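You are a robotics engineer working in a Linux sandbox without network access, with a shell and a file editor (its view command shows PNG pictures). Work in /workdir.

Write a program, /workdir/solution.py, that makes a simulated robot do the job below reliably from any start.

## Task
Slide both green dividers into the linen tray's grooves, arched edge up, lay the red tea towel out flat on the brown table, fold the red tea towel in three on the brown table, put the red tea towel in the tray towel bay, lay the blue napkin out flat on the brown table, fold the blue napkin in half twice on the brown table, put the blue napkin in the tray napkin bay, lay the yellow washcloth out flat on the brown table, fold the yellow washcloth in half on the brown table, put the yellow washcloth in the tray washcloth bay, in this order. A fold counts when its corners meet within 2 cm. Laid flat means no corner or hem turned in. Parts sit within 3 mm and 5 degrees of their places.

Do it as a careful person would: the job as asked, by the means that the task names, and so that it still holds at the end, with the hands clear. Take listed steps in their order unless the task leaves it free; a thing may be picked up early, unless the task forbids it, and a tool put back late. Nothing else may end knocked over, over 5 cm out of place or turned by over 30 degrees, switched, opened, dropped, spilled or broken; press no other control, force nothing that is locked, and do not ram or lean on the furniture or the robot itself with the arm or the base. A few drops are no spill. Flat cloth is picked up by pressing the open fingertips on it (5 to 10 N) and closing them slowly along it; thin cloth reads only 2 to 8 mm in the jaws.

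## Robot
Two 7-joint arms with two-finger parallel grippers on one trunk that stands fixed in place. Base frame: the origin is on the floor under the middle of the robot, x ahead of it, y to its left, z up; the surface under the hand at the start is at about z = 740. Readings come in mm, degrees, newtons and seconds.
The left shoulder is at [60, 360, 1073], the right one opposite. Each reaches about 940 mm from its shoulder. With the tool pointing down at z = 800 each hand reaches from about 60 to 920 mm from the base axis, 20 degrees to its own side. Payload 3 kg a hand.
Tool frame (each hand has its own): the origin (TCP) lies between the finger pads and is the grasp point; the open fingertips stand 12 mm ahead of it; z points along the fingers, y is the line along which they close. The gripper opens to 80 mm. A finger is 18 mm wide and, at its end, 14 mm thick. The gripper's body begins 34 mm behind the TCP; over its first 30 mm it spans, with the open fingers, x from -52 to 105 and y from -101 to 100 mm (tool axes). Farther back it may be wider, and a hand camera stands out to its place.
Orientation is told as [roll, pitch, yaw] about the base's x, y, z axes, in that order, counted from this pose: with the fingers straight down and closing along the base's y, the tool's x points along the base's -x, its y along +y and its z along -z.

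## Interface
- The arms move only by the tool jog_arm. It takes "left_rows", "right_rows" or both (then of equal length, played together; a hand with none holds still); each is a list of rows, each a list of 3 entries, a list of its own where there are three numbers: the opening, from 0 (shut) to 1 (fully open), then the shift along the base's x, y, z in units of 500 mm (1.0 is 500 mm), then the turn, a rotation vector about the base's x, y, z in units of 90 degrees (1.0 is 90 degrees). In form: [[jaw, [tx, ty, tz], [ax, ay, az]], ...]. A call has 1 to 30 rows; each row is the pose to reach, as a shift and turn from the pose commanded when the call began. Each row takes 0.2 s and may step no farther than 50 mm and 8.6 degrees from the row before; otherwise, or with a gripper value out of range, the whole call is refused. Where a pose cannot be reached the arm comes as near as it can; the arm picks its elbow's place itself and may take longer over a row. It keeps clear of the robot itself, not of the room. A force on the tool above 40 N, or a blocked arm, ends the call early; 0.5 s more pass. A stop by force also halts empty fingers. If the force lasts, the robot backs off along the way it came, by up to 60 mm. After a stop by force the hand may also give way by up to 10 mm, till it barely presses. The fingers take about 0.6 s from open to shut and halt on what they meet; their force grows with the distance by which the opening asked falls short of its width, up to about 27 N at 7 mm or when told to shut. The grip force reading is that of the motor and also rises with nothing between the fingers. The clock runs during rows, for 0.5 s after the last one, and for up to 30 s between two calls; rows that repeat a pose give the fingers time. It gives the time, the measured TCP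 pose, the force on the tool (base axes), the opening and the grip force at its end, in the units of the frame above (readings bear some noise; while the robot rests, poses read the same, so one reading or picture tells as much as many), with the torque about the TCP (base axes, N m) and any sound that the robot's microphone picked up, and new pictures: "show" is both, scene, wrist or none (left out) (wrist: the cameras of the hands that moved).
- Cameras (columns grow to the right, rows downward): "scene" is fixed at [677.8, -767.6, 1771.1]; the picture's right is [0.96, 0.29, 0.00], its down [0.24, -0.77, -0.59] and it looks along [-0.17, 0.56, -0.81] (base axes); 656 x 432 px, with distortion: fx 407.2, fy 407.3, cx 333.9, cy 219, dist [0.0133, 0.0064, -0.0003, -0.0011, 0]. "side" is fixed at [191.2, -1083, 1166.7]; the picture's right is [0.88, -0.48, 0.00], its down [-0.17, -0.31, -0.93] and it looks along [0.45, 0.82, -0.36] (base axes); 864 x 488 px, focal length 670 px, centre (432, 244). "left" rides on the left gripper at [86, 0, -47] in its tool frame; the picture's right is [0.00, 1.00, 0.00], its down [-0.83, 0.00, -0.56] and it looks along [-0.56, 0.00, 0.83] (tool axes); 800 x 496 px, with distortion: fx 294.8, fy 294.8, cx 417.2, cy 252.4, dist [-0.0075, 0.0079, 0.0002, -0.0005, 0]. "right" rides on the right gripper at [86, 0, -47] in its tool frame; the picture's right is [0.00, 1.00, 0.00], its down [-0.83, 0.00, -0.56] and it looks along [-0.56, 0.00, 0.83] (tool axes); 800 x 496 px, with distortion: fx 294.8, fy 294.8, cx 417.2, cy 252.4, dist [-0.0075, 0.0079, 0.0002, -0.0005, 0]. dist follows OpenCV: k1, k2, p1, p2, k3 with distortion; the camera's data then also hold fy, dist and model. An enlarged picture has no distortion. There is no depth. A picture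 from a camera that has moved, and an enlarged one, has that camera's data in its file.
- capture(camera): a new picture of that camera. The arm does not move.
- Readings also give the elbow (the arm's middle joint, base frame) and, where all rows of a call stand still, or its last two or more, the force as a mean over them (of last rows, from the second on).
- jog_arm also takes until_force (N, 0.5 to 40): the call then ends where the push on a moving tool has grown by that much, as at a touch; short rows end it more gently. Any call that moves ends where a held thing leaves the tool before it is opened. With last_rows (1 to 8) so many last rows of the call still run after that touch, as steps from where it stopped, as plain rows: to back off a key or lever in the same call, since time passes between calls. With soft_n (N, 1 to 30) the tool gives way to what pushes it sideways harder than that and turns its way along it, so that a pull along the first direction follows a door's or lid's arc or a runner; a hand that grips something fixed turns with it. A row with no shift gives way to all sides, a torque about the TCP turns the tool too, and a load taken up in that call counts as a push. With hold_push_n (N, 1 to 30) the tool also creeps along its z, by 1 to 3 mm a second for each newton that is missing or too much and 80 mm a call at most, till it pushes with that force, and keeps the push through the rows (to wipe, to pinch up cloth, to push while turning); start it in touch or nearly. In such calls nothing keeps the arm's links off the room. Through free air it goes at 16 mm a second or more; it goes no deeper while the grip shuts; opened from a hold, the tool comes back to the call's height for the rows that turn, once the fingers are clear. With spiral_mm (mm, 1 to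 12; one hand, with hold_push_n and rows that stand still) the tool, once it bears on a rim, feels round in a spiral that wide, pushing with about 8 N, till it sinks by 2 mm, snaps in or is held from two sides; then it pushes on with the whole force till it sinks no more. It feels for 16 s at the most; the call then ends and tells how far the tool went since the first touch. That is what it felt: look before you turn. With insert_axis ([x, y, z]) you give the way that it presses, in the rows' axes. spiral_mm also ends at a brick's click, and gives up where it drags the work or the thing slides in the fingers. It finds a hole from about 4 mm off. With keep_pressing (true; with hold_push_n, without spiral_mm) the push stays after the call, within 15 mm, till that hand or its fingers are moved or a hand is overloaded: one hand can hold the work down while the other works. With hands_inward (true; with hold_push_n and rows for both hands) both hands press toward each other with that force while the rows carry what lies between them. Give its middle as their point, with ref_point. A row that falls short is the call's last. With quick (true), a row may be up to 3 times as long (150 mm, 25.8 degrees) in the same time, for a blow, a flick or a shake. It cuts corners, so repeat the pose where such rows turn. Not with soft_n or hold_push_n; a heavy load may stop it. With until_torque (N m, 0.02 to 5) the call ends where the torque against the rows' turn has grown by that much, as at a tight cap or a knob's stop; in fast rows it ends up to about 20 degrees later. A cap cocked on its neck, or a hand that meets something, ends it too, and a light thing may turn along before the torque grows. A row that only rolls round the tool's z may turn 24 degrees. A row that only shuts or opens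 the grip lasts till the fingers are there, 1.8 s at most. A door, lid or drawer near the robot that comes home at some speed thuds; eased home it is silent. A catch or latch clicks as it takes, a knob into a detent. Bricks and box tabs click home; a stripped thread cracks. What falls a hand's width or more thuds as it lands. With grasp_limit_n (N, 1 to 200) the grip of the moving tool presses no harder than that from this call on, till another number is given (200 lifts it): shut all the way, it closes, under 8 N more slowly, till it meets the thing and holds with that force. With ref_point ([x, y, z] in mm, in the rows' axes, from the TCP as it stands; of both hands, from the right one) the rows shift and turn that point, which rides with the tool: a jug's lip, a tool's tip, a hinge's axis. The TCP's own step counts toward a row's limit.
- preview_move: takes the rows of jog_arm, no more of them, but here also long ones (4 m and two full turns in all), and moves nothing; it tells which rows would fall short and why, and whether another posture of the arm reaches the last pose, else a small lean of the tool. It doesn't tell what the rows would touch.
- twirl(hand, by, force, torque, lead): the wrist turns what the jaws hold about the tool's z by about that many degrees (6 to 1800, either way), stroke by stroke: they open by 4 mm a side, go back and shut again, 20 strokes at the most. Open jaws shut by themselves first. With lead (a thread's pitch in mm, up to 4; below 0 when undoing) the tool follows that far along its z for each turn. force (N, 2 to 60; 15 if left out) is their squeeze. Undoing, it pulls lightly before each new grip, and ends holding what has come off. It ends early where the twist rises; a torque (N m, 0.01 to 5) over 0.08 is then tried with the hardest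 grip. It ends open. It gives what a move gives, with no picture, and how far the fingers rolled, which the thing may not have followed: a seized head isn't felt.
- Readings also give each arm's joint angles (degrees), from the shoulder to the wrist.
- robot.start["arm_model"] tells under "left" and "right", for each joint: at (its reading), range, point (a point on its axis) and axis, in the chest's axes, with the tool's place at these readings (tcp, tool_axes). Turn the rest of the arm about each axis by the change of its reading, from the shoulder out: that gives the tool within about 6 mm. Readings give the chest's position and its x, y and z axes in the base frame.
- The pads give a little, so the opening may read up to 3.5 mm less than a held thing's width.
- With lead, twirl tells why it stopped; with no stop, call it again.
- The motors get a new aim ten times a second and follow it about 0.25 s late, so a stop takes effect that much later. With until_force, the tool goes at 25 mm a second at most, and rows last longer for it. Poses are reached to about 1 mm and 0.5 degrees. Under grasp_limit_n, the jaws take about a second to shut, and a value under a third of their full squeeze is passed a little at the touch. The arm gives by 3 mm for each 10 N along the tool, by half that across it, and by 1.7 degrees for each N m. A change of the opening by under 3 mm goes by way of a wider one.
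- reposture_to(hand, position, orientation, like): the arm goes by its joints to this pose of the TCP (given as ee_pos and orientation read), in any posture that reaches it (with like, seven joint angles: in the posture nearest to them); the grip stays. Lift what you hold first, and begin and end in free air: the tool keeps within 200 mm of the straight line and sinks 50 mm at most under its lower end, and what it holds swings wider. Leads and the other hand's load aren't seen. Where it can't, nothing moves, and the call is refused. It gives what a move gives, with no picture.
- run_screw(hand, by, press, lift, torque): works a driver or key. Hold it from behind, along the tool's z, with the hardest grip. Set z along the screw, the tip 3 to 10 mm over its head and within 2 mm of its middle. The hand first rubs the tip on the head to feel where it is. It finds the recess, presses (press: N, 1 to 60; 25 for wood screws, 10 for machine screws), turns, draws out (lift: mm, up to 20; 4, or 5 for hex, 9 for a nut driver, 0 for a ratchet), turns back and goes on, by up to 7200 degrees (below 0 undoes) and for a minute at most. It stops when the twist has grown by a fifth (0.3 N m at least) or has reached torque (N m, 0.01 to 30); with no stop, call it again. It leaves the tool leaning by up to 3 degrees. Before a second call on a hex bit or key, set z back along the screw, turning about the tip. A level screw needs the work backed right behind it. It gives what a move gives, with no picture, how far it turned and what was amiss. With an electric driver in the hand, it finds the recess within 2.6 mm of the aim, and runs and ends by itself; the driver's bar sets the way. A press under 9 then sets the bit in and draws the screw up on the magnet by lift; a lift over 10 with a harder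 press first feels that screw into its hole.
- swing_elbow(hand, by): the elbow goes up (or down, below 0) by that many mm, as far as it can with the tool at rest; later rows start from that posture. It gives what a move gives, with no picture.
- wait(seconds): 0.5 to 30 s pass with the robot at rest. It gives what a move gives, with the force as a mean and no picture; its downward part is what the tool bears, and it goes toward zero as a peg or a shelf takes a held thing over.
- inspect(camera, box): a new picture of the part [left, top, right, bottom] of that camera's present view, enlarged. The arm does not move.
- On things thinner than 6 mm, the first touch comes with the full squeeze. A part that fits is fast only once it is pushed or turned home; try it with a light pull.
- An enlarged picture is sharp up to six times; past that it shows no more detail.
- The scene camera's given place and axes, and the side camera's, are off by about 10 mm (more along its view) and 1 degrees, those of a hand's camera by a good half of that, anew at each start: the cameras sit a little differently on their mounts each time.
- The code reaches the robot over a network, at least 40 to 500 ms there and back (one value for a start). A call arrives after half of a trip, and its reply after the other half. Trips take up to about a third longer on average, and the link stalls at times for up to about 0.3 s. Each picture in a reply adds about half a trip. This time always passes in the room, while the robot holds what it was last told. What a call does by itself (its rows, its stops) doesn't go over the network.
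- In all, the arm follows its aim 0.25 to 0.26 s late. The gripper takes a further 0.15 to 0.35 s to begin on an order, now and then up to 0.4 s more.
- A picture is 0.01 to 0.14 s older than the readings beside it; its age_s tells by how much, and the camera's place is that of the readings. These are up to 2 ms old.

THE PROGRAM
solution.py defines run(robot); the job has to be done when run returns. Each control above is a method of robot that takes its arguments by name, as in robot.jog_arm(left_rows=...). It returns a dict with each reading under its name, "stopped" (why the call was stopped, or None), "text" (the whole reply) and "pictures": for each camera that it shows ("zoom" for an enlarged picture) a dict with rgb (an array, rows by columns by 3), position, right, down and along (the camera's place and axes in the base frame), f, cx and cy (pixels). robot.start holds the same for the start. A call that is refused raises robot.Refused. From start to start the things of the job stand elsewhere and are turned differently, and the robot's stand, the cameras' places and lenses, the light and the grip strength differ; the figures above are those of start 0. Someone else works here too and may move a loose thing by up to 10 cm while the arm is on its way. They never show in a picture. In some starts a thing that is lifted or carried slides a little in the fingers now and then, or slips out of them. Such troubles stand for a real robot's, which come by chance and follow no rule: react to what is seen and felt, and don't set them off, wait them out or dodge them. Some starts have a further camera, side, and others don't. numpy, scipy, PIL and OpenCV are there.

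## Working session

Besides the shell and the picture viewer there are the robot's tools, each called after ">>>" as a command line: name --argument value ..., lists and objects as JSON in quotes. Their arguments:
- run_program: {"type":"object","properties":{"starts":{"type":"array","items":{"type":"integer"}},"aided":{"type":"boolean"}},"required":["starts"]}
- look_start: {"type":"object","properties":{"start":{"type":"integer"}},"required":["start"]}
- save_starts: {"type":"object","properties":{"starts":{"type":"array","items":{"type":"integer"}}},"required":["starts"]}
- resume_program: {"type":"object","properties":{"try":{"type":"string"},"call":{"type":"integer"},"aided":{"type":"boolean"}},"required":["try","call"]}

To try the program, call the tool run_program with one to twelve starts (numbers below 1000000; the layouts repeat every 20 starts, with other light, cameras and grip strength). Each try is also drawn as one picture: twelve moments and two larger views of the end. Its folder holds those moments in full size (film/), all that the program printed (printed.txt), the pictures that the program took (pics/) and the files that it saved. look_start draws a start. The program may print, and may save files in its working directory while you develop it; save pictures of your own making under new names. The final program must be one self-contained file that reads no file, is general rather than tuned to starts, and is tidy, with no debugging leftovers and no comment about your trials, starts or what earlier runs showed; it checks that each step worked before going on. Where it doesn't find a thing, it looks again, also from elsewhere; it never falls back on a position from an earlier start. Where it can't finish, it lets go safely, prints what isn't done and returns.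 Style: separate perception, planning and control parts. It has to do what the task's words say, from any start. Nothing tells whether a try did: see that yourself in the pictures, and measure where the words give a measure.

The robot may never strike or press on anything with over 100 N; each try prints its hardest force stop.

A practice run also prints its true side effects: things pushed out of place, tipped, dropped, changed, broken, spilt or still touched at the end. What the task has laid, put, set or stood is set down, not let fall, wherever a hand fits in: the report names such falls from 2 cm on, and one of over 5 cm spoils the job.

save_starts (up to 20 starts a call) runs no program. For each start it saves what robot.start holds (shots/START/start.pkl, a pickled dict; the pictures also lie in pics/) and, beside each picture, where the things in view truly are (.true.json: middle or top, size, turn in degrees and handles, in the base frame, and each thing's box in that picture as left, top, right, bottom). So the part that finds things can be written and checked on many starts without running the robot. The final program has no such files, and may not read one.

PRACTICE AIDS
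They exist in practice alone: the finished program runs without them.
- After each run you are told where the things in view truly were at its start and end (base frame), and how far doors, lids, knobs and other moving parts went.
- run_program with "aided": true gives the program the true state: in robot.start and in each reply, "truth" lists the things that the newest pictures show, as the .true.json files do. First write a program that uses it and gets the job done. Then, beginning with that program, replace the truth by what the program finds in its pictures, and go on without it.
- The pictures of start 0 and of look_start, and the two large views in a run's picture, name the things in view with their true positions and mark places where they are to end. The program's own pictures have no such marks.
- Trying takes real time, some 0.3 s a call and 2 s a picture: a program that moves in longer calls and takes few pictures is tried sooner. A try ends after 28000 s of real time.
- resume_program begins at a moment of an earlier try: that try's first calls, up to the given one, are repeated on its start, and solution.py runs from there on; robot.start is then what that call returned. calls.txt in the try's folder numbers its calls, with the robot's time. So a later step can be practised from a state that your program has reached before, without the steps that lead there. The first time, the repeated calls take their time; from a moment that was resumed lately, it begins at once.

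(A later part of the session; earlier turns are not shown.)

```bash
cd /workdir; cat src/f_cloth_plan.py
```

```text
# ======================================================================================
# Planning: where to pinch a cloth
# ======================================================================================

# A pinch: where the inner pad stands on the cloth, and the way from the hem into the cloth.
Pinch = namedtuple("Pinch", "at inward")
# A way to open a cloth; for each pinch, the belief that it takes one of the cloth's corners.
Move = namedtuple("Move", "score kind pinches beliefs")
# What the last move left: where the pinched spots were let go, with those beliefs.
Laid = namedtuple("Laid", "kind spots beliefs")
BITE = HEM_NIP.bite


def diagonal(cloth):
    return math.hypot(cloth.length, cloth.width)


def coverage(outline, cloth):
    return outline.area / (cloth.length * cloth.width)


def footing(outline, pinch):
    """The share of the inner fingertip that would stand on the cloth."""
    grid = np.array(list(itertools.product((1, 6, 11), (-7, -3, 0, 3, 7))))
    return outline.covers(pinch.at + grid @ np.array([pinch.inward, left_of(pinch.inward)])).mean()


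def tip_pinch(outline, tip, deeper=0):
    """A pinch that closes along the middle line of a tip."""
    for bite in BITE + deeper + np.arange(2, 50, 4):
        pinch = Pinch(tip.at + bite * tip.inward, tip.inward)
        if footing(outline, pinch) > 0.9:
            break
    return pinch


def hem_pinch(outline, tip, sense, along, start=11, deeper=0):
    """A pinch across a hem that leaves a tip counter-clockwise (1) or clockwise (-1)."""
    for run, slant in sorted(itertools.product(range(start, start + 50, 4), (0, 25, 50)),
                             key=lambda option: option[0] + option[1] / 2):
        inward = toward(heading(along) + sense * (90 - slant))
        border = outline.points[(tip.index + sense * run) % len(outline.points)]
        pinch = Pinch(border + (BITE + deeper) * inward, inward)
        if footing(outline, pinch) > 0.85:
            break
    return pinch


def end_pinches(outline, a, b, deeper=0):
    """Pinches at both ends of the hem that runs counter-clockwise from one tip to another."""
    along = unit(b.at - a.at)
    return hem_pinch(outline, a, 1, along, deeper=deeper), hem_pinch(outline, b, -1, -along, deeper=deeper)


def middle_pinch(outline, a, b, deeper):
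    """A pinch across the border, halfway between two neighbouring corners."""
    arc, inward = outline.arc(a.index, b.index), left_of(unit(b.at - a.at))
    middle = arc[abs((arc - (a.at + b.at) / 2) @ left_of(inward)) < 12]
    return Pinch(middle.mean(0) + (BITE + deeper) * inward, inward)


def line_pinches(outline, frame, fold):
    """Pinches across both ends of a fold's line; where it crosses an earlier fold, right on the spine."""
    before, a, b, after = frame.corners
    first, last = a + fold.share * (before - a), b + fold.share * (after - b)
    along, offsets = unit(last - first), outline.points - first
    runs = offsets[abs(cross2(along, offsets)) < fold.nip.bite] @ along
    far, insets = runs > size(last - first) / 2, (15, 10.5) if fold.draw else (13.5, 13.5)
    return [Pinch(first + run * along + fold.nip.bite * left_of(along), left_of(along))
            for run in (np.median(runs[~far]) + insets[0], np.median(runs[far]) - insets[1])]


def heap_pinch(outline, inward, allowed=True):
    """A pinch near the middle of a heap, with both fingers on it if there is room."""
    depth = ndimage.distance_transform_edt(outline.mask) * allowed
    spots = outline.plan.xy[depth >= min(25, depth.max())]
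    return Pinch(spots[np.argmin(np.linalg.norm(spots - outline.centre, axis=1))] + 15 * inward, inward)


def hunches(outline, laid):
    """For each tip, the belief that it is a corner which comes from how the cloth was laid down."""
    beliefs = np.zeros(len(outline.tips))
    if laid and outline.tips:
        places = np.array([tip.at for tip in outline.tips])
        gaps = np.linalg.norm(places[:, None] - laid.spots, axis=2)
        # What hung lowest is a corner, and lies farthest from where the hands let go.
        hung = gaps[:, 0] if laid.kind == "trail" else -places[:, 0]
        beliefs[np.argmax(hung)] = 0.55
        for spot, belief, gap in zip(laid.spots, laid.beliefs, gaps.T):
            outermost = np.where(gap < 75, (places - spot) @ unit(spot - outline.centre), -99)
            if gap.min() < 75:
                beliefs[np.argmax(outermost)] = 0.8 * belief
    return beliefs


def hem_moves(outline, cloth, laid, deeper):
    """Spreads by two tips that one of the cloth's own hems seems to join."""
    nearly_flat = coverage(outline, cloth) > 0.8
    for (a, hunch_a), (b, hunch_b) in itertools.permutations(zip(outline.tips, hunches(outline, laid)), 2):
        arc, span, way = outline.arc(a.index, b.index), size(b.at - a.at), unit(b.at - a.at)
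        if not 170 < span < 1.06 * cloth.length or len(arc) > 1.5 * span:
            continue
        beliefs = (max(a.trueness * bell(1 - a.arms[1] @ way, 0.1), hunch_a),
                   max(b.trueness * bell(1 + b.arms[0] @ way, 0.1), hunch_b))
        straight = bell(np.quantile(abs(cross2(way, arc - a.at)), 0.75), 0.05 * span)
        sharp = min(1.0, (180 - max(a.angle, b.angle)) / 70)
        whole = max(bell(span / side - 0.99, 0.07) for side in (cloth.length, cloth.width))
        score = straight * sharp * (0.25 + 0.75 * max(beliefs)) * (0.3 + 0.3 * min(beliefs) + 0.4 * whole)
        if span > 1.15 * cloth.width:
            score *= 0 if nearly_flat else 0.6
        if laid and len(laid.spots) == 2 and all(min(size(tip.at - spot) for spot in laid.spots) < 75 for tip in (a, b)):
            score *= 0.7 if nearly_flat else 0
        handy = 1 - abs(way[0]) * (0.2 + np.clip(a.at[1] - 150, 0, 200) / 800)
        yield Move(score * handy, "hem", end_pinches(outline, a, b, deeper), beliefs)


def straight_run(outline, tip, sense):
    """How far the border keeps its direction from a tip on."""
    points = outline.points[(tip.index + sense * np.arange(160)) % len(outline.points)]
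    return int(np.argmax(np.r_[abs(cross2(tip.arms[sense > 0], points - tip.at)) > 10, True]))


def slant_moves(outline, cloth, laid, deeper):
    """A spread by both ends of a drawn-out cloth; a square's off its diagonal, to part its corners."""
    if not laid or laid.kind != "trail" or len(outline.tips) < 2:
        return
    ends = max(itertools.combinations(zip(outline.tips, hunches(outline, laid)), 2),
               key=lambda pair: size(pair[0][0].at - pair[1][0].at))
    (a, hunch_a), (b, hunch_b) = sorted(ends, key=lambda end: -end[0].angle if end[0].angle < 105 else 0)[::-1]
    if size(a.at - b.at) < 0.68 * diagonal(cloth):
        return
    second, belief = tip_pinch(outline, b, deeper), max(b.trueness, hunch_b)
    if cloth.length == cloth.width:
        sense = max((-1, 1), key=lambda s: straight_run(outline, b, s) * abs(cross2(unit(a.at - b.at), b.arms[s > 0])))
        start = int(np.clip(straight_run(outline, b, sense) - 20, 55, 110))
        second, belief = hem_pinch(outline, b, sense, b.arms[sense > 0], start, deeper), 0
    yield Move(0.33, "slant", (tip_pinch(outline, a, deeper), second), (max(a.trueness, hunch_a), belief))


def trail_moves(outline, cloth, laid, deeper):
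    """Draws by one tip, best a corner that stands far out."""
    for tip, hunch in zip(outline.tips, hunches(outline, laid)):
        belief = max(tip.trueness, hunch)
        score = 0.08 + 0.07 * belief + 0.04 * size(tip.at - outline.centre) / 200
        yield Move(score / (3 if coverage(outline, cloth) > 0.8 else 1), "trail",
                   (tip_pinch(outline, tip, deeper),), (belief,))


def heap_move(outline):
    return Move(0.02, "trail", (heap_pinch(outline, vec(1, 0)),), (0,))


def opening_moves(outline, cloth, laid, tried, deeper):
    """All ways to open a cloth further, the best first; what was tried on a like shape counts less."""
    def worth(move):
        middle = np.mean([pinch.at for pinch in move.pinches], axis=0)
        return move.score * 0.5 ** sum(
            kind == move.kind and size(spot - middle) < 35 and abs(area / outline.area - 1) < 0.12
            for kind, spot, area in tried)

    moves = [move for kind in (hem_moves, slant_moves, trail_moves) for move in kind(outline, cloth, laid, deeper)
             if move.score > 0.01 and all(footing(outline, pinch) > 0.6 for pinch in move.pinches)]
    return sorted([*moves, heap_move(outline)], key=worth, reverse=True)


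# ======================================================================================
# Planning: the hands' poses and paths for cloth
# ======================================================================================

# A hand's way to make a pinch: its yaw, its axes while it carries and its pose while it shuts.
Grip = namedtuple("Grip", "pinch yaw axes pose")


def tip_pose(xy, z, axes):
    """The tool pose that has the fingertips at this place."""
    return Pose(lifted(xy, z) - FINGERTIP * axes[:, 2], axes)


def tipped(way, angle):
    """The turn that leans a gripper's body toward a level direction."""
    return turn(lifted(left_of(way), 0), angle)


def leaning(hand, pose, most=50):
    """The pose with the fingers slanted from or toward the shoulder as far as reach demands."""
    axis = np.cross(lifted(pose.at - SHOULDER[hand], 0), UP) * np.sign(stretch(hand, pose) - ARM_LENGTH / 2)
    for angle in range(0, most + 1, 2):
        leant = Pose(pose.at, turn(axis, angle) @ pose.axes)
        if not cramped(hand, leant) and reach_margin(hand, leant) > 15:
            break
    return leant


def plan_grip(hand, pinch, z, outward=None, splay=0):
    """How a hand can make a pinch at height z, its camera and its splay outward if given; or None."""
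    options = []
    for yaw, lean in itertools.product(heading(pinch.inward) + vec(90, -90), (0, 4, -4, 8, -8, 16, -16)):
        side = 0 if outward is None else toward(yaw) @ outward
        axes = tipped(toward(yaw) * np.sign(side), splay) @ tool(yaw) if splay else tool(yaw)
        leant = turn(lifted(pinch.inward, 0), lean) @ axes
        pose = tip_pose(pinch.at, z + 7 * size(leant[:2, 2]), leant)
        if feasible(hand, pose) and reach_margin(hand, pose) > 14 and size(leant[:2, 2]) < 0.3 and (
                not splay or pose.axes[:2, 2] @ outward < -0.13):
            options.append((abs(lean) / 8 + abs(twist(hand, pose)) / 200 + 4 * side, Grip(pinch, yaw, axes, pose)))
    return min(options, key=lambda option: option[0])[1] if options else None


def plan_single(pinch, z):
    """The grip of the hand that reaches a pinch better, by that hand's name; or None."""
    grips = {hand: plan_grip(hand, pinch, z) for hand in HANDS}
    hand = max(filter(grips.get, HANDS), key=lambda hand: reach_margin(hand, grips[hand].pose), default=None)
    return hand and {hand: grips[hand]}


def body_extent(yaw, way):
    """How far an upright gripper's body reaches from its fingers in this direction."""
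    ahead = toward(yaw) @ way
    return max(52 * ahead, -105 * ahead) + 101 * abs(cross2(toward(yaw), way))


def plan_pairs(pinches, z):
    """The ways to share two pinches between the hands, those that need the least swing first."""
    options = []
    for left, right in (pinches, pinches[::-1]):
        way, span = unit(left.at - right.at), size(left.at - right.at)
        if left.at[1] > 290 and 9 < heading(way) < 53 and span < 330:
            continue  # The right hand would crowd the left elbow out against the wall.
        splay = 12 * (span < 150)
        grips = {"left": plan_grip("left", left, z, way, splay), "right": plan_grip("right", right, z, -way, splay)}
        if way[1] > -0.25 and all(grips.values()) and span + 2 * splay > 20 + (
                body_extent(grips["left"].yaw, -way) + body_extent(grips["right"].yaw, way)):
            options.append((-way[1], grips))
    return [grips for _, grips in sorted(options, key=lambda option: option[0])]


def middle_of(grips):
    return np.mean([grip.pinch.at for grip in grips.values()], axis=0)


def carried(grips, middle, z, swing=0.0, wider=0.0):
    """The hands' poses with the middle of their pinches at a place, swung about it and pulled wider.

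    Hands that stand close together gain room near the robot by slanting alike, not each its own way.
    """
    rotation = turn(UP, swing)
    arms = {hand: rotation[:2, :2] @ (grip.pinch.at - middle_of(grips)) for hand, grip in grips.items()}
    close = 0 < max(map(size, arms.values())) < 80
    for slant in range(0, 34 if close else 1, 3):
        poses = {hand: tip_pose(middle + arm + unit(arm) * wider / 2, z, tipped(vec(1, 0), slant) @ rotation @ grips[hand].axes)
                 for hand, arm in arms.items()}
        if not any(cramped(hand, pose) for hand, pose in poses.items()):
            break
    return {hand: leaning(hand, pose) for hand, pose in poses.items()}


def pair_steps(grips, middle, z, span, bearing=90.0):
    """Both hands' poses with their line, right to left, at this bearing."""
    swing = bearing - heading(grips["left"].pinch.at - grips["right"].pinch.at)
    return {hand: leaning(hand, tip_pose(middle + sign * span / 2 * toward(bearing), z, tool(grips[hand].yaw + swing)))
            for hand, sign in zip(HANDS, (1, -1))}


def in_step(*stages):
    """Paths for the hands from a list of poses that they are to pass together."""
    return {hand: [stage[hand] for stage in stages] for hand in stages[0]}


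def drawing_path(edge, hang, level, end):
    """Places along x, with heights, that draw hanging cloth over the table's edge and on to an end.

    The fingertips first sink to a level beside the table, so that the hem trails and can't turn under.
    """
    beside = max(edge - 50, 212)
    return [(beside, hang + 30), (beside, level), (edge + 35, level),
            (min(edge + 10 + level, end - 20), 28), (end - 20, 28)]


def touch_down(hang, start, end, low):
    """Runs, with heights, that set a hanging cloth down, its end first, and draw it out flat."""
    return [(start, hang + 20), (start, hang + 6), (start + 35, hang - 18), (end - min(30, hang / 4), 28), (end, low)]


def doubling_path(hem, hang, held):
    """Places along x, with heights, that take the held end of a drawn-out cloth back onto its hem."""
    arm = (hang - held) / 2
    return [(hem + held + arm * (1 + ahead), arm * height) for ahead, height in
            ((0.62, 0.6), (0.3, 0.88), (0, 1.02), (-0.33, 0.94), (-0.67, 0.72), (-1, 0.36), (-1.18, 0.09))]


def fold_route(scene, fold, frame):
    """Places and heights for the middle of the fingertips that lay a cloth down folded."""
    held, extent = fold.nip.bite + 0.4 * fold.draw, frame.sides[1::2].mean()
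    hang, beside = max(fold.share, 1 - fold.share) * extent - held, scene.rest_y + 50 + frame.sides[2] / 2
    start, hem = scene.near_x + 100, max(scene.near_x + 45, 330)
    if fold.way[1]:
        end = scene.wall_y - 385
        return [(vec(scene.near_x + 255, y), height) for y, height in touch_down(hang, end - 1.3 * hang - 40, end, 9)]
    if fold.layers == 2:
        return [(vec(x, 0), height)
                for x, height in (*drawing_path(scene.near_x, hang, hang - 42, hem + hang), (hem + hang, 11))]
    if fold.layers == 3:
        path = [*drawing_path(scene.near_x, hang, extent - hang - 2 * held + 15, hem + hang - 8), (hem + hang - 8, 16),
                *doubling_path(hem, hang, held)]
    else:
        path, beside = touch_down(hang, start, start + 1.3 * hang + 10, 10), max(beside, 150)
    return [(vec(x, beside), height) for x, height in path]


def swing_to(grips, way):
    """The least turn that makes the pinched side of a hanging cloth lead along a way."""
    swing = (heading(-way) - heading(sum(grip.pinch.inward for grip in grips.values())) + 180) % 360 - 180
    return swing if abs(swing) < 135 else swing - math.copysign(180, swing)


def towing_leg(start, ahead, gate, way):
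    """Places, heights and swings that tow a stack, its tail on the table, round to a gate and a way."""
    tow = 72
    tail, goal = start - tow * ahead, gate - tow * way
    curve = BPoly(np.array([[tail], [tail + 125 * ahead], [goal - 270 * way], [goal]]), (0, 1))
    return [(start, 22, 0), *((curve(share) + tow * unit(curve(share, 1)), 26 + 36 * share,
                               heading(curve(share, 1)) - heading(ahead)) for share in np.linspace(0.06, 1, 16))]


def stow_route(tray, cloth, grips, depth):
    """The legs that take a pinched stack into its bay, as places, heights and swings; and their last way.

    Held by both hands, it hangs flat and is set down. Held by one, a short one would hang in pleats
    and is towed; a long one is stiffer, and its end is drawn over the tray's wall.
    """
    start, inward = middle_of(grips), unit(sum(grip.pinch.inward for grip in grips.values()))
    axis, wall = (tray.across, -150) if cloth.lead[1] else (tray.along, -92)
    bay, way = tray.bay(CLOTHS.index(cloth)), axis * np.sign(axis @ cloth.lead)
    hang, rim = depth - cloth.nip.bite, TRAY_RIM - TRAY_FLOOR
    end, clear = hang - depth / 2 + 3, DIVIDER_HEIGHT + hang + 40

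    def in_bay(*path):
        return [(bay + run * way, TRAY_FLOOR + height, swing_to(grips, way)) for run, height in path]

    lift = [(start + run * inward, height, 0) for run, height in
            ((0, 24), (0.3 * hang, 0.7 * hang), (0.6 * hang, hang + 10), (0.6 * hang, TRAY_FLOOR + clear))]
    if len(grips) == 2:
        return [lift, in_bay((wall + 48, clear), (wall + 48, hang + 20), (wall + 8, hang + 14)),
                in_bay((wall + 8, hang + 10), (wall + 50, hang - 20), (end - 14, 30), (end, 14))], way
    if depth < 200:
        return [towing_leg(start, -inward, bay + (wall - 55) * way, way),
                in_bay((wall + 25, rim + 17), (wall + 95, 26), (end, 14))], way
    return [lift, in_bay((wall - 25, clear)),
            in_bay((wall - 25, rim + hang - 22), (wall + 35, rim + hang - 35), (end - 20, 40), (end, 16))], way


def closing_steps(nip, width):
    """For each row of a pinch from this width on, the opening that the tool is placed for and the one asked."""
    widths = [*np.arange(width, max(7, nip.shut + 3.2), -max(5, width / 9)), nip.shut]
    steps = [(after, asked) for before, after in zip(widths, widths[1:]) for asked in (before, after)]
    return [*steps, (nip.shut, nip.shut)]


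def narrowed(grip, by):
    """The grip with its inner finger so much nearer to the ridge."""
    shift = -by * grip.pinch.inward
    return grip._replace(pinch=Pinch(grip.pinch.at + shift, grip.pinch.inward),
                         pose=Pose(grip.pose.at + lifted(shift, 0), grip.pose.axes))


def closing_pose(grip, nip, opening):
    """The tool's pose when the fingers have shut to this opening."""
    inward, opening = lifted(grip.pinch.inward, 0), max(opening, 3)
    slant = tipped(-grip.pinch.inward, math.degrees(math.asin(nip.step / (max(opening, 18) + 14))))
    pad = grip.pose.at + FINGERTIP * grip.pose.axes[:, 2] - inward * nip.drift * (nip.opening - opening)
    return tip_pose(pad - inward * opening / 2, pad[2] - (slant @ inward)[2] * opening / 2, slant @ grip.pose.axes)
```

```bash
cd /workdir; cat src/d_cloth.py src/g_arms.py dev/xc.py dev/x15.py; cat dev/build.sh dev/ed.py
```

```text
# ======================================================================================
# Perception: cloths
# ======================================================================================

Tip = namedtuple("Tip", "at index arms inward angle trueness")


def cloth_tones(plan, area):
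    """For each colour, where a map shows it for sure and where it may, judged against the table."""
    rgb = cv2.GaussianBlur(plan.rgb.astype(np.float32), (0, 0), 0.8)
    tone = np.log(rgb + 4)
    sample = tone[area][::7]
    warm, sandy = sample[:, 0] - sample[:, 1], sample[:, 1] - sample[:, 2]
    brown = ((warm > 0.08) & (warm < 0.5) & (sandy > 0.08) & (sandy < 0.55)
             & (abs(warm - sandy) < 0.2) & (sample[:, 1] < 5.1))
    tone -= np.median(sample[brown] if brown.sum() > 200 else sample, axis=0)
    u, v, light = tone[..., 0] - tone[..., 1], tone[..., 1] - tone[..., 2], tone.mean(-1)
    glaring = (rgb[..., 1] > 232) & (rgb.max(-1) > 246)
    sure = {"red": (u - v > 0.42) & (u > 0.25) & (light > -0.7),
            "blue": (u + v < -1.1) & (v < -0.45) & (light > -1),
            "yellow": (v - u > 0.55) & (u > -0.42) & (light > -0.3)
            | glaring & (rgb[..., 0] > 246) & (rgb[..., 2] < 200)}
    likely = {"red": (u - v > 0.24) & (light > -0.55) | glaring
              | (light > 0.5) & (v - u < 0.15) & (u + v > -0.75),
              "blue": (u + v < -0.8) & (v < -0.35) | glaring & (rgb[..., 2] > rgb[..., 0]),
              "yellow": (v - u > 0.3) & (u > -0.45) & (light > -0.1)
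              | (v - u > 0.6) & (u > -0.3) & (light > -0.9)
              | (glaring | (light > 0.6) & (u < -0.08)) & (rgb[..., 2] <= rgb[..., 0])}
    return {colour: morph(mask & area, cv2.MORPH_OPEN, 2) for colour, mask in sure.items()}, likely


def cloth_mask(plan, colour, area, wood=False):
    """The region of a map that the cloth of this colour covers, or None; pale wood can look yellow."""
    area = area & plan.seen
    if area.sum() < 5000:
        return None
    sure, likely = cloth_tones(plan, area)
    sure["yellow"] &= np.logical_not(wood)
    if not sure[colour].any():
        return None
    distance = {name: ndimage.distance_transform_edt(~mask) for name, mask in sure.items() if mask.any()}
    nearest = distance[colour] < np.min(list(distance.values()), axis=0) + 3
    mask = likely[colour] & area & nearest & (distance[colour] < (42 if colour == "red" else 120))
    mask = morph(ndimage.binary_fill_holes(morph(mask, cv2.MORPH_CLOSE, 2)), cv2.MORPH_OPEN, 1)
    labels, count = ndimage.label(mask)
    mask = labels == 1 + np.argmax(np.bincount(labels[sure[colour]], minlength=count + 2)[1:])
    return mask if mask.sum() > 3000 else None


def bay_mask(plan, colour, area):
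    """The region of a map of the tray that the cloth of this colour covers, or None; judged against the wood."""
    rgb = cv2.GaussianBlur(plan.rgb.astype(np.float32), (0, 0), 0.8)
    u, v = np.moveaxis(-np.diff(np.log(rgb + 4)), -1, 0)
    area = area & plan.seen
    wooden = area & (u > 0) & (u < 0.42) & (v > 0.28) & (v < 0.75)
    if wooden.sum() > 500:
        u, v = u - np.median(u[wooden]), v - np.median(v[wooden])
    mask = {"red": (u - v > 0.22) & (v < -0.1),
            "blue": (u + v < -0.6) & (v < -0.35) & (v - u < 0.4) & (rgb[..., 2] >= rgb[..., 1] - 1),
            "yellow": (u > -0.42) & (v - u > 0.28 + 2 * np.maximum(u, 0)) | (rgb[..., :2].min(-1) > 238)}
    mask = morph(ndimage.binary_fill_holes(morph(mask[colour] & area, cv2.MORPH_CLOSE, 1)), cv2.MORPH_OPEN, 2)
    labels, count = ndimage.label(mask)
    mask = labels == 1 + np.argmax(np.bincount(labels.ravel(), minlength=count + 2)[1:])
    return mask if mask.sum() > 6000 else None


def fit_line(points):
    """A point on the best line, its direction from first to last, and the scatter about it."""
    middle = points.mean(0)
    _, spread, ways = np.linalg.svd(points - middle, full_matrices=False)
    return middle, ways[0] * np.sign(ways[0] @ (points[-1] - points[0])), spread[1] / math.sqrt(len(points))


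def bell(value, width):
    return math.exp(-0.5 * (value / width) ** 2)


class Outline:
    """A cloth's border on the table, counter-clockwise with a point every millimetre."""

    def __init__(self, plan, mask):
        self.plan, self.mask = plan, mask
        self.area, self.centre = float(mask.sum()), plan.xy[mask].mean(0)
        self.cut_off = (mask & ~ndimage.binary_erosion(plan.seen, iterations=3)).sum() > 20
        loop = ndimage.gaussian_filter1d(plan.place(max(contours(mask), key=len)), 1.5, axis=0, mode="wrap")
        loop = loop if cross2(loop, np.roll(loop, -1, 0)).sum() > 0 else loop[::-1]
        loop = np.vstack([loop, loop[:1]])
        run = np.r_[0, np.cumsum(np.linalg.norm(np.diff(loop, axis=0), axis=1))]
        self.points = np.column_stack([np.interp(np.arange(run[-1]), run, values) for values in loop.T])
        before = self.points - np.roll(self.points, 16, 0)
        after = np.roll(self.points, -16, 0) - self.points
        bend = np.degrees(np.arctan2(cross2(before, after), (before * after).sum(1)))
        peaks = (bend > 30) & (bend >= ndimage.maximum_filter1d(bend, 31, mode="wrap"))
        self.tips = [self.tip(index) for index in np.flatnonzero(peaks)]

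    def arc(self, first, last):
        """The border's points from one index on to another."""
        count = len(self.points)
        return self.points[(first + np.arange((last - first) % count + 1)) % count]

    def tip(self, index):
        """A bend of the border, with how much it looks like one of the cloth's own corners."""
        (a, back, rough_a), (b, on, rough_b) = (fit_line(self.arc(index - 36, index - 5)[::-1]),
                                                fit_line(self.arc(index + 5, index + 36)))
        angle, at = math.degrees(math.acos(np.clip(back @ on, -1, 1))), self.points[index]
        meet = a + back * cross2(b - a, on) / cross2(back, on) if 12 < angle < 168 else at
        blunt = np.linalg.norm(self.arc(index - 8, index + 8) - meet, axis=1).min()
        trueness = (bell(angle - 89, 12) * bell(max(blunt - 2, 0), 2.5)
                    * bell(max(rough_a, rough_b, 0.45) - 0.45, 0.8))
        inward = unit(back + on) if angle < 120 else unit(left_of(on - back))
        return Tip(meet if blunt < 4 else at, index, (back, on), inward, angle, trueness)

    def covers(self, xy):
        """True for those places that lie on the cloth."""
        column, row = np.moveaxis(np.clip(np.round(self.plan.pixel(xy)).astype(int), 0, len(self.mask) - 1), -1, 0)
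        return self.mask[row, column]

    def box(self):
        """The corners of the smallest rectangle round the cloth."""
        return cv2.boxPoints(cv2.minAreaRect(self.points.astype(np.float32))).astype(float)

    def corners(self):
        """The border's outermost points toward the four corners of its box, counter-clockwise."""
        box = self.box()
        ways = [unit(box[k] - box[k - 1]) + unit(box[k] - box[(k + 1) % 4]) for k in range(4)]
        return sorted((self.tip(int(np.argmax(self.points @ way))) for way in ways), key=lambda tip: tip.index)


class Frame:
    """The four-sided figure that an outline's straight sides make, and how far the outline strays."""

    def __init__(self, outline, way=(1, 0)):
        tips = outline.corners()
        first = max(range(4), key=lambda k: (tips[k - 1].at + tips[k].at) @ way)
        self.tips = [tips[(first + k) % 4] for k in (-2, -1, 0, 1)]
        arcs = [outline.arc(self.tips[k - 1].index, self.tips[k].index) for k in range(4)]
        lines = [fit_line(arc[len(arc) // 8:len(arc) - len(arc) // 8]) for arc in arcs]
        self.corners = np.array([a + u * cross2(b - a, v) / max(cross2(u, v), 0.1)
                                 for (a, u, _), (b, v, _) in zip(lines, lines[1:] + lines[:1])])
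        self.sides = np.linalg.norm(self.corners - np.roll(self.corners, 1, 0), axis=1)
        self.cut = np.array([np.linalg.norm(outline.points - corner, axis=1).min() * (not outline.covers(corner))
                             for corner in self.corners])
        self.bulge = max(abs(cross2(way, arc - at)).max() for arc, (at, way, _) in zip(arcs, lines))


def is_flat(outline, cloth, leeway=0.0):
    """True if the whole cloth shows, its length along x, with square corners and straight hems."""
    frame = Frame(outline)
    error = frame.sides - (cloth.width, cloth.length) * 2
    return (frame.cut.max() < 7.8 + leeway and frame.bulge < 11 + 1.5 * leeway
            and error.min() > -8 - 0.018 * cloth.length - leeway / 2 and error.max() < 13)


def is_folded(outline, fold):
    """True if the outline is the one that this fold makes when the corners meet."""
    frame = Frame(outline)
    sides = vec(*fold.extent[::-1] * 2)
    error = frame.sides - sides
    return frame.cut.max() < 15 and frame.bulge < 15 and error.min() > -15 and (error < np.where(sides > 200, 18, 13)).all()

# ======================================================================================
# Control: the arms
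# ======================================================================================

Step = namedtuple("Step", "at axes opening", defaults=(None, None, None))
FLYING_Z = NOMINAL_TABLE + 140


def between(a, b, share):
    change = Rotation.from_matrix(b.axes @ a.axes.T).as_rotvec()
    return Pose(a.at + share * (b.at - a.at),
                Rotation.from_rotvec(share * change).as_matrix() @ a.axes)


def raised(pose, by):
    return Pose(pose.at + by * UP, pose.axes)


class Arms:
    """Moves the hands through poses in the base frame and takes their pictures."""

    def __init__(self, robot):
        self.robot, self.reading = robot, robot.start
        self.aim = {hand: self.pose(hand) for hand in HANDS}
        self.opening = {hand: FULL_OPENING for hand in HANDS}
        self.mount = {hand: np.zeros(6) for hand in HANDS}

    def pose(self, hand):
        roll, pitch, yaw = self.reading[hand + "_orientation"]
        return Pose(vec(*self.reading[hand + "_ee_pos"]), tool(yaw, pitch, roll))

    def width(self, hand):
        return self.reading[hand + "_gripper_width"]

    def force(self, hand):
        return vec(*self.reading[hand + "_contact_force"])

    @staticmethod
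    def blend(hand, start, goal, share):
        """The pose part of the way, turning through the wrist's range and not past its stop."""
        spin = twist(hand, goal) - twist(hand, start)
        spin += easy_yaw(hand, goal.at) - easy_yaw(hand, start.at)
        pose = between(start, Pose(goal.at, turn(UP, -spin) @ goal.axes), share)
        return within_reach(hand, Pose(pose.at, turn(UP, share * spin) @ pose.axes))

    def rows(self, paths, step):
        """For each hand, a pose and an opening per row; the hands pass their steps together."""
        rows = {hand: [(self.aim[hand], self.opening[hand])] for hand in paths}
        for steps in zip(*paths.values()):
            legs, count = {}, 1
            for hand, (at, axes, opening) in zip(paths, (Step(*s) for s in steps)):
                start, before = rows[hand][-1]
                goal = Pose(start.at if at is None else at, start.axes if axes is None else axes)
                way = [self.blend(hand, start, goal, share) for share in np.linspace(0, 1, 21)]
                for a, b in zip(way, way[1:]):
                    count = max(count, math.ceil(20 * size(b.at - a.at) / step),
                                math.ceil(20 * angle_of(b.axes @ a.axes.T) / 8.3))
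                legs[hand] = (start, goal, before if opening is None else opening)
            for hand, (start, goal, opening) in legs.items():
                for k in range(1, count + 1):
                    pose, last = self.blend(hand, start, goal, k / count), rows[hand][-1][0]
                    parts = math.ceil(size(pose.at - last.at) / 49.5)
                    rows[hand].append((pose if parts < 2 else between(last, pose, 1 / parts), opening))
        return {hand: hand_rows[1:] for hand, hand_rows in rows.items()}

    def orders(self, rows):
        """The rows as the robot takes them: shifts and turns from the present aim."""
        return {hand + "_rows": [
            [opening / FULL_OPENING, ((pose.at - self.aim[hand].at) / 500).tolist(),
             (Rotation.from_matrix(pose.axes @ self.aim[hand].axes.T).as_rotvec(True) / 90).tolist()]
            for pose, opening in hand_rows] for hand, hand_rows in rows.items()}

    def can_move(self, paths):
        """Asks the robot whether it would get through these steps."""
        rows = {hand: r[::-math.ceil(len(r) / 30)][::-1] for hand, r in self.rows(paths, 48).items()}
        try:
            return "fall short" not in self.robot.preview_move(**self.orders(rows))["text"]
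        except self.robot.Refused:
            return True

    def move(self, paths, step=48, hold=0, **options):
        """Runs each hand's list of steps; False if the robot ended the move early."""
        rows = {hand: r + r[-1:] * hold for hand, r in self.rows(paths, step).items()}
        for first in range(0, max(map(len, rows.values())), 30):
            part = {hand: r[first:first + 30] for hand, r in rows.items()}
            orders = self.orders(part)
            for hand in rows:
                self.aim[hand], self.opening[hand] = part[hand][-1]
            self.reading = self.robot.jog_arm(**orders, **options)
            yielding = "hold_push_n" in options or "soft_n" in options
            astray = any(size(self.pose(hand).at - self.aim[hand].at) > 9 for hand in rows)
            failed = bool(self.reading["stopped"]) or astray and not yielding
            if failed:
                break
        for hand in rows:
            # Rows count from the commanded pose, which the robot does not tell: estimate it.
            self.aim[hand] = between(self.aim[hand], self.pose(hand), 1 if failed or yielding else 0.6)
        return not failed

    def tuck_elbow(self):
        """Swings the left elbow up if it has drifted out to its side, where the wall stands."""
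        if self.reading["left_elbow"][1] > SHOULDER["left"][1] + 105 and abs(self.reading["left_joint angles"][2]) > 30:
            with contextlib.suppress(self.robot.Refused):
                self.reading = self.robot.swing_elbow(hand="left", by=60)

    def fly(self, hand, pose):
        """Takes a hand through free air by its joints, so that its elbow stays up and off the wall."""
        pose, start = within_reach(hand, pose), self.robot.start
        if size(self.aim[hand].at - pose.at) < 8 and angle_of(self.aim[hand].axes @ pose.axes.T) < 3:
            return True
        self.tuck_elbow()
        if self.aim[hand].at[2] < FLYING_Z - 20:
            self.rise([hand], FLYING_Z - self.aim[hand].at[2])
        posture = upright_posture(start["arm_model"][hand], vec(*start["chest position"]), hand, pose)
        angles = Rotation.from_matrix(pose.axes @ tool().T).as_euler("xyz", degrees=True)
        try:
            self.reading = self.robot.reposture_to(hand=hand, position=pose.at.tolist(),
                                                   orientation=angles.tolist(), like=posture.tolist())
        except self.robot.Refused:
            return False
        self.aim[hand] = self.pose(hand)
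        return size(self.aim[hand].at - pose.at) < 10

    def go(self, hand, pose=None, opening=None, **options):
        return self.move({hand: [Step(*(pose or (None, None)), opening)]}, **options)

    def rise(self, hands, by, **options):
        return self.move({hand: [raised(self.aim[hand], by)] for hand in hands}, **options)

    def settle(self, hand, pose, within=0.8):
        """Repeats an order till the hand stands where it is wanted."""
        for _ in range(4):
            now = self.pose(hand)
            if size(now.at - pose.at) < within and angle_of(now.axes @ pose.axes.T) < 0.4 * within:
                break
            self.go(hand, pose, hold=1)

    def push_down(self, hand, force, rows, **options):
        """Lets the hand sink till it bears on something with this force."""
        return self.go(hand, hold=rows, hold_push_n=force, insert_axis=[0, 0, -1], **options)

    def picture(self, hand, box=None):
        reply = (self.robot.inspect(camera=hand, box=box) if box
                 else self.robot.capture(camera=hand))
        return next(iter(reply["pictures"].values()))

    def view(self, hand, zoom=None):
        """The hand camera's present view; with zoom, the half width of a box about its middle."""
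        box = None
        if zoom:
            camera = self.robot.start["pictures"][hand]
            x, y, half = camera["cx"], camera["cy"], zoom * camera["f"]
            bottom = min(y + 0.62 * half, y + 0.37 * camera["f"])
            box = [int(x - half), max(int(bottom - 1.24 * half), 0), int(x + half), int(bottom)]
        return View(self.picture(hand, box), self.mount[hand])

    def view_from(self, hand, pose, zoom=None):
        self.fly(hand, pose)
        self.go(hand, pose, FULL_OPENING, hold=1)
        return self.view(hand, zoom)

def wide(arms,hands,tag,box=(167,168,667,478),px=(600,372)):
    for h in hands:
        p=SPY[0].r.inspect(camera=h,box=list(box))['pictures']['zoom']
        cv2.imwrite(f'f{SPY[0].n:03d}_{tag}_{h[0]}.jpg',cv2.resize(p['rgb'][:,:,::-1],px,interpolation=cv2.INTER_AREA))
def near(arms,hands,tag): wide(arms,hands,tag,(247,200,587,410))
def peek(arms,h,pose,tag):
    if feasible(h,pose) and arms.fly(h,pose):
        arms.go(h,pose,80,hold=1); p=arms.picture(h,[237,140,597,340])
        cv2.imwrite(f'c{SPY[0].n:03d}_{tag}_{h[0]}.jpg',cv2.resize(p['rgb'][:,:,::-1],(720,400),interpolation=cv2.INTER_AREA))
        pickle.dump(({k:v for k,v in p.items() if k!='rgb'},p['rgb'].shape,arms.mount[h]),open(f'c{SPY[0].n:03d}_{tag}_{h[0]}.pkl','wb'))
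    else: log('NOTE nopeek',tag,h)
def close_look(arms,o,tag,hands=HANDS):
    lo,hi=o.points[:,1].min(),o.points[:,1].max()
    P={'left':viewpoint(vec(o.centre[0],hi-15,742),150,-90,-12),'right':viewpoint(vec(o.centre[0],lo+15,742),150,90,-12)}
    if P['left'].at[1]>480: P['left']=viewpoint(vec(o.centre[0],hi-15,742),170,-90,5)
    for h in hands: peek(arms,h,P[h],tag)
def desc(o):
    f=Frame(o); b=o.box(); s=[b[1]-b[0],b[2]-b[1]]; s.sort(key=lambda v:-abs(unit(v)[0]))
    return ' '.join('%d'%s for s in f.sides)+' c%d b%d'%(f.cut.max(),f.bulge)+' B%.0fx%.0f'%(size(s[0]),size(s[1]))
def instrument(L,limit):
    arms,H=L.arms,L.hands; Linen.PATIENCE=limit
    def mark(what,hands):
        who=sys._getframe(1).f_code.co_name
        if who in('lay_in','back_off') or who=='drape' and LAST.get('two'):
            wide(arms,list(hands),who[:3]+what); log('NOTE',who,what,[arms.width(h) for h in hands])
    H.mark=mark
    LAST['athold']=lambda hands: LAST.get('two') and near(arms,list(hands),'shut')
    def bay(o,s,c):
        log('NOTE BAY',c.colour,o and desc(o),s.scene.tray.middle,round(s.scene.tray.angle,1))
        if o:
            im=o.plan.rgb[:,:,::-1].copy(); truth(c,'bay'); pickle.dump((cv2.imencode('.png',im)[1],o.plan.origin,s.scene.tray.middle,s.scene.tray.angle),open(f'bay{SPY[0].n:03d}{c.colour[0]}.pkl','wb'))
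            im=cv2.resize(im[70:330,30:370],None,fx=1.5,fy=1.5,interpolation=cv2.INTER_CUBIC); cv2.putText(im,desc(o)+' '+LAST.get('var',''),(5,380),0,.7,(255,255,255),2); cv2.imwrite(f'b{SPY[0].n:03d}{c.colour[0]}.jpg',im)
    wrap(ClothHands,'look_in_bay',bay)
    def folded(r,s,c,o,f): LAST['tag']='F%d'%f.layers
    wrap(Linen,'make_fold',folded)
    wrap(Linen,'fold',lambda r,s,c,o,f: log('NOTE FOLD',c.colour,f.layers,bool(r),desc(LAST['o']),'t=%d'%arms.reading['t']))
    wrap(Linen,'flatten',lambda r,s,c,**k: log('NOTE FLAT',c.colour,desc(r),'t=%d'%arms.reading['t']))
def top_look(H,c,tag):
    arms=H.arms; o=H.look(c); log('NOTE far',is_folded(o,c.folds[-1]),desc(o)); spot=H.places[c]; H.clear_for(['right'])
    v=arms.view_from('right',overhead('right',lifted(spot,H.z),290 if c is NAPKIN else 330,180 if c is NAPKIN else 180),0.6)
    o2=H.outline_in(v,c,spot); o2=o2 if o2 and not o2.cut_off else o
    i,j=np.round(o2.plan.pixel(o2.centre)).astype(int)[::-1]; r=115 if c is NAPKIN else 160
    im=o2.plan.rgb[i-r:i+r,j-r:j+r,::-1]; pickle.dump((cv2.imencode('.png',im)[1],np.packbits(o2.mask[i-r:i+r,j-r:j+r])),open(f'top{SPY[0].n:03d}{c.colour[0]}.pkl','wb'))
    im=cv2.resize(im,(460,460),interpolation=cv2.INTER_CUBIC)
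    cv2.putText(im,desc(o2),(5,452),0,.65,(255,255,255),2); cv2.imwrite(f't{SPY[0].n:03d}_{tag}.jpg',im); log('NOTE top',tag,desc(o2))
    close_look(arms,o,tag,['right']); return o

LIMIT=335
E,B,G=(36,26,24,2.5),(42,26,26,2.5),(32,28,20,1.5)
PLAN={0:E,5:G,4:E,10:B,11:G,6:E,17:E,7:B,9:None,16:None,15:None,1:None}
_flat=is_flat
def is_flat(o,c,l): return _flat(o,c,l+3)
def EXP(robot,key):
    global FOOT_NIP
    T,N,W=CLOTHS
    arms,scene=bare_scene(robot); L=Linen(arms,scene); instrument(L,LIMIT); H=L.hands
    if PLAN[key]:
        w1,draw,w2,p2=PLAN[key]; c=N; FOOT_NIP=Nip(w2/2,w2,.5,p2)
        o=L.fold(N,L.flatten(N,shake=False),N.folds[0]); LAST['two']=True
        L.make_fold(N,o,N.folds[1]._replace(nip=Nip(w1/2,w1,.5,7,0,2.2),draw=draw))
    else:
        c=T; Linen.PATIENCE=LIMIT+40; o=L.flatten(T,shake=False); LAST['two']=True; L.make_fold(T,o,T.folds[0])
    LAST['two']=False
    o=top_look(H,c,'F')
    if coverage(o,c)>1.3/c.folds[-1].layers or arms.reading['t']>LIMIT+95: return
    L.make_stow(c,o); H.look_in_bay(c); b=scene.tray.bay(CLOTHS.index(c))
    peek(arms,'right',viewpoint(vec(b[0]-25,b[1]+55,752),170,-65,-8) if c is N else viewpoint(vec(b[0],b[1]+115,752),190,-90,4),'bay')
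def bare_scene(robot):
    arms=Arms(robot); scene=Scene(arms); scene.survey(); arms.go("left", HOME["left"]); d=scene.tray.middle-(625,-480); scene.rest_y=40+d[1]; scene.rest_at=vec(780,-140)+d
    log('scene',scene.table_z,scene.near_x,scene.wall_y,scene.rest_y); return arms,scene
#!/bin/bash
# build.sh [experiment file]: dev build with logging
cd /workdir; cat src/*.py dev/keys.py dev/debug.py dev/dc.py dev/dbg2.py $@ > solution.py; python3 -m py_compile solution.py && python3 -m pyflakes solution.py 2>/dev/null | head -20
def sub(f,a,b):
    f='/workdir/'+f; s=open(f).read(); assert s.count(a)==1,(f,s.count(a),a); open(f,'w').write(s.replace(a,b))
def between(f,a,b,new):
    f='/workdir/'+f; s=open(f).read(); assert s.count(a)==1,(f,s.count(a),a); i=s.index(a); j=s.index(b,i) if b else len(s); open(f,'w').write(s[:i]+new+s[j:])
```

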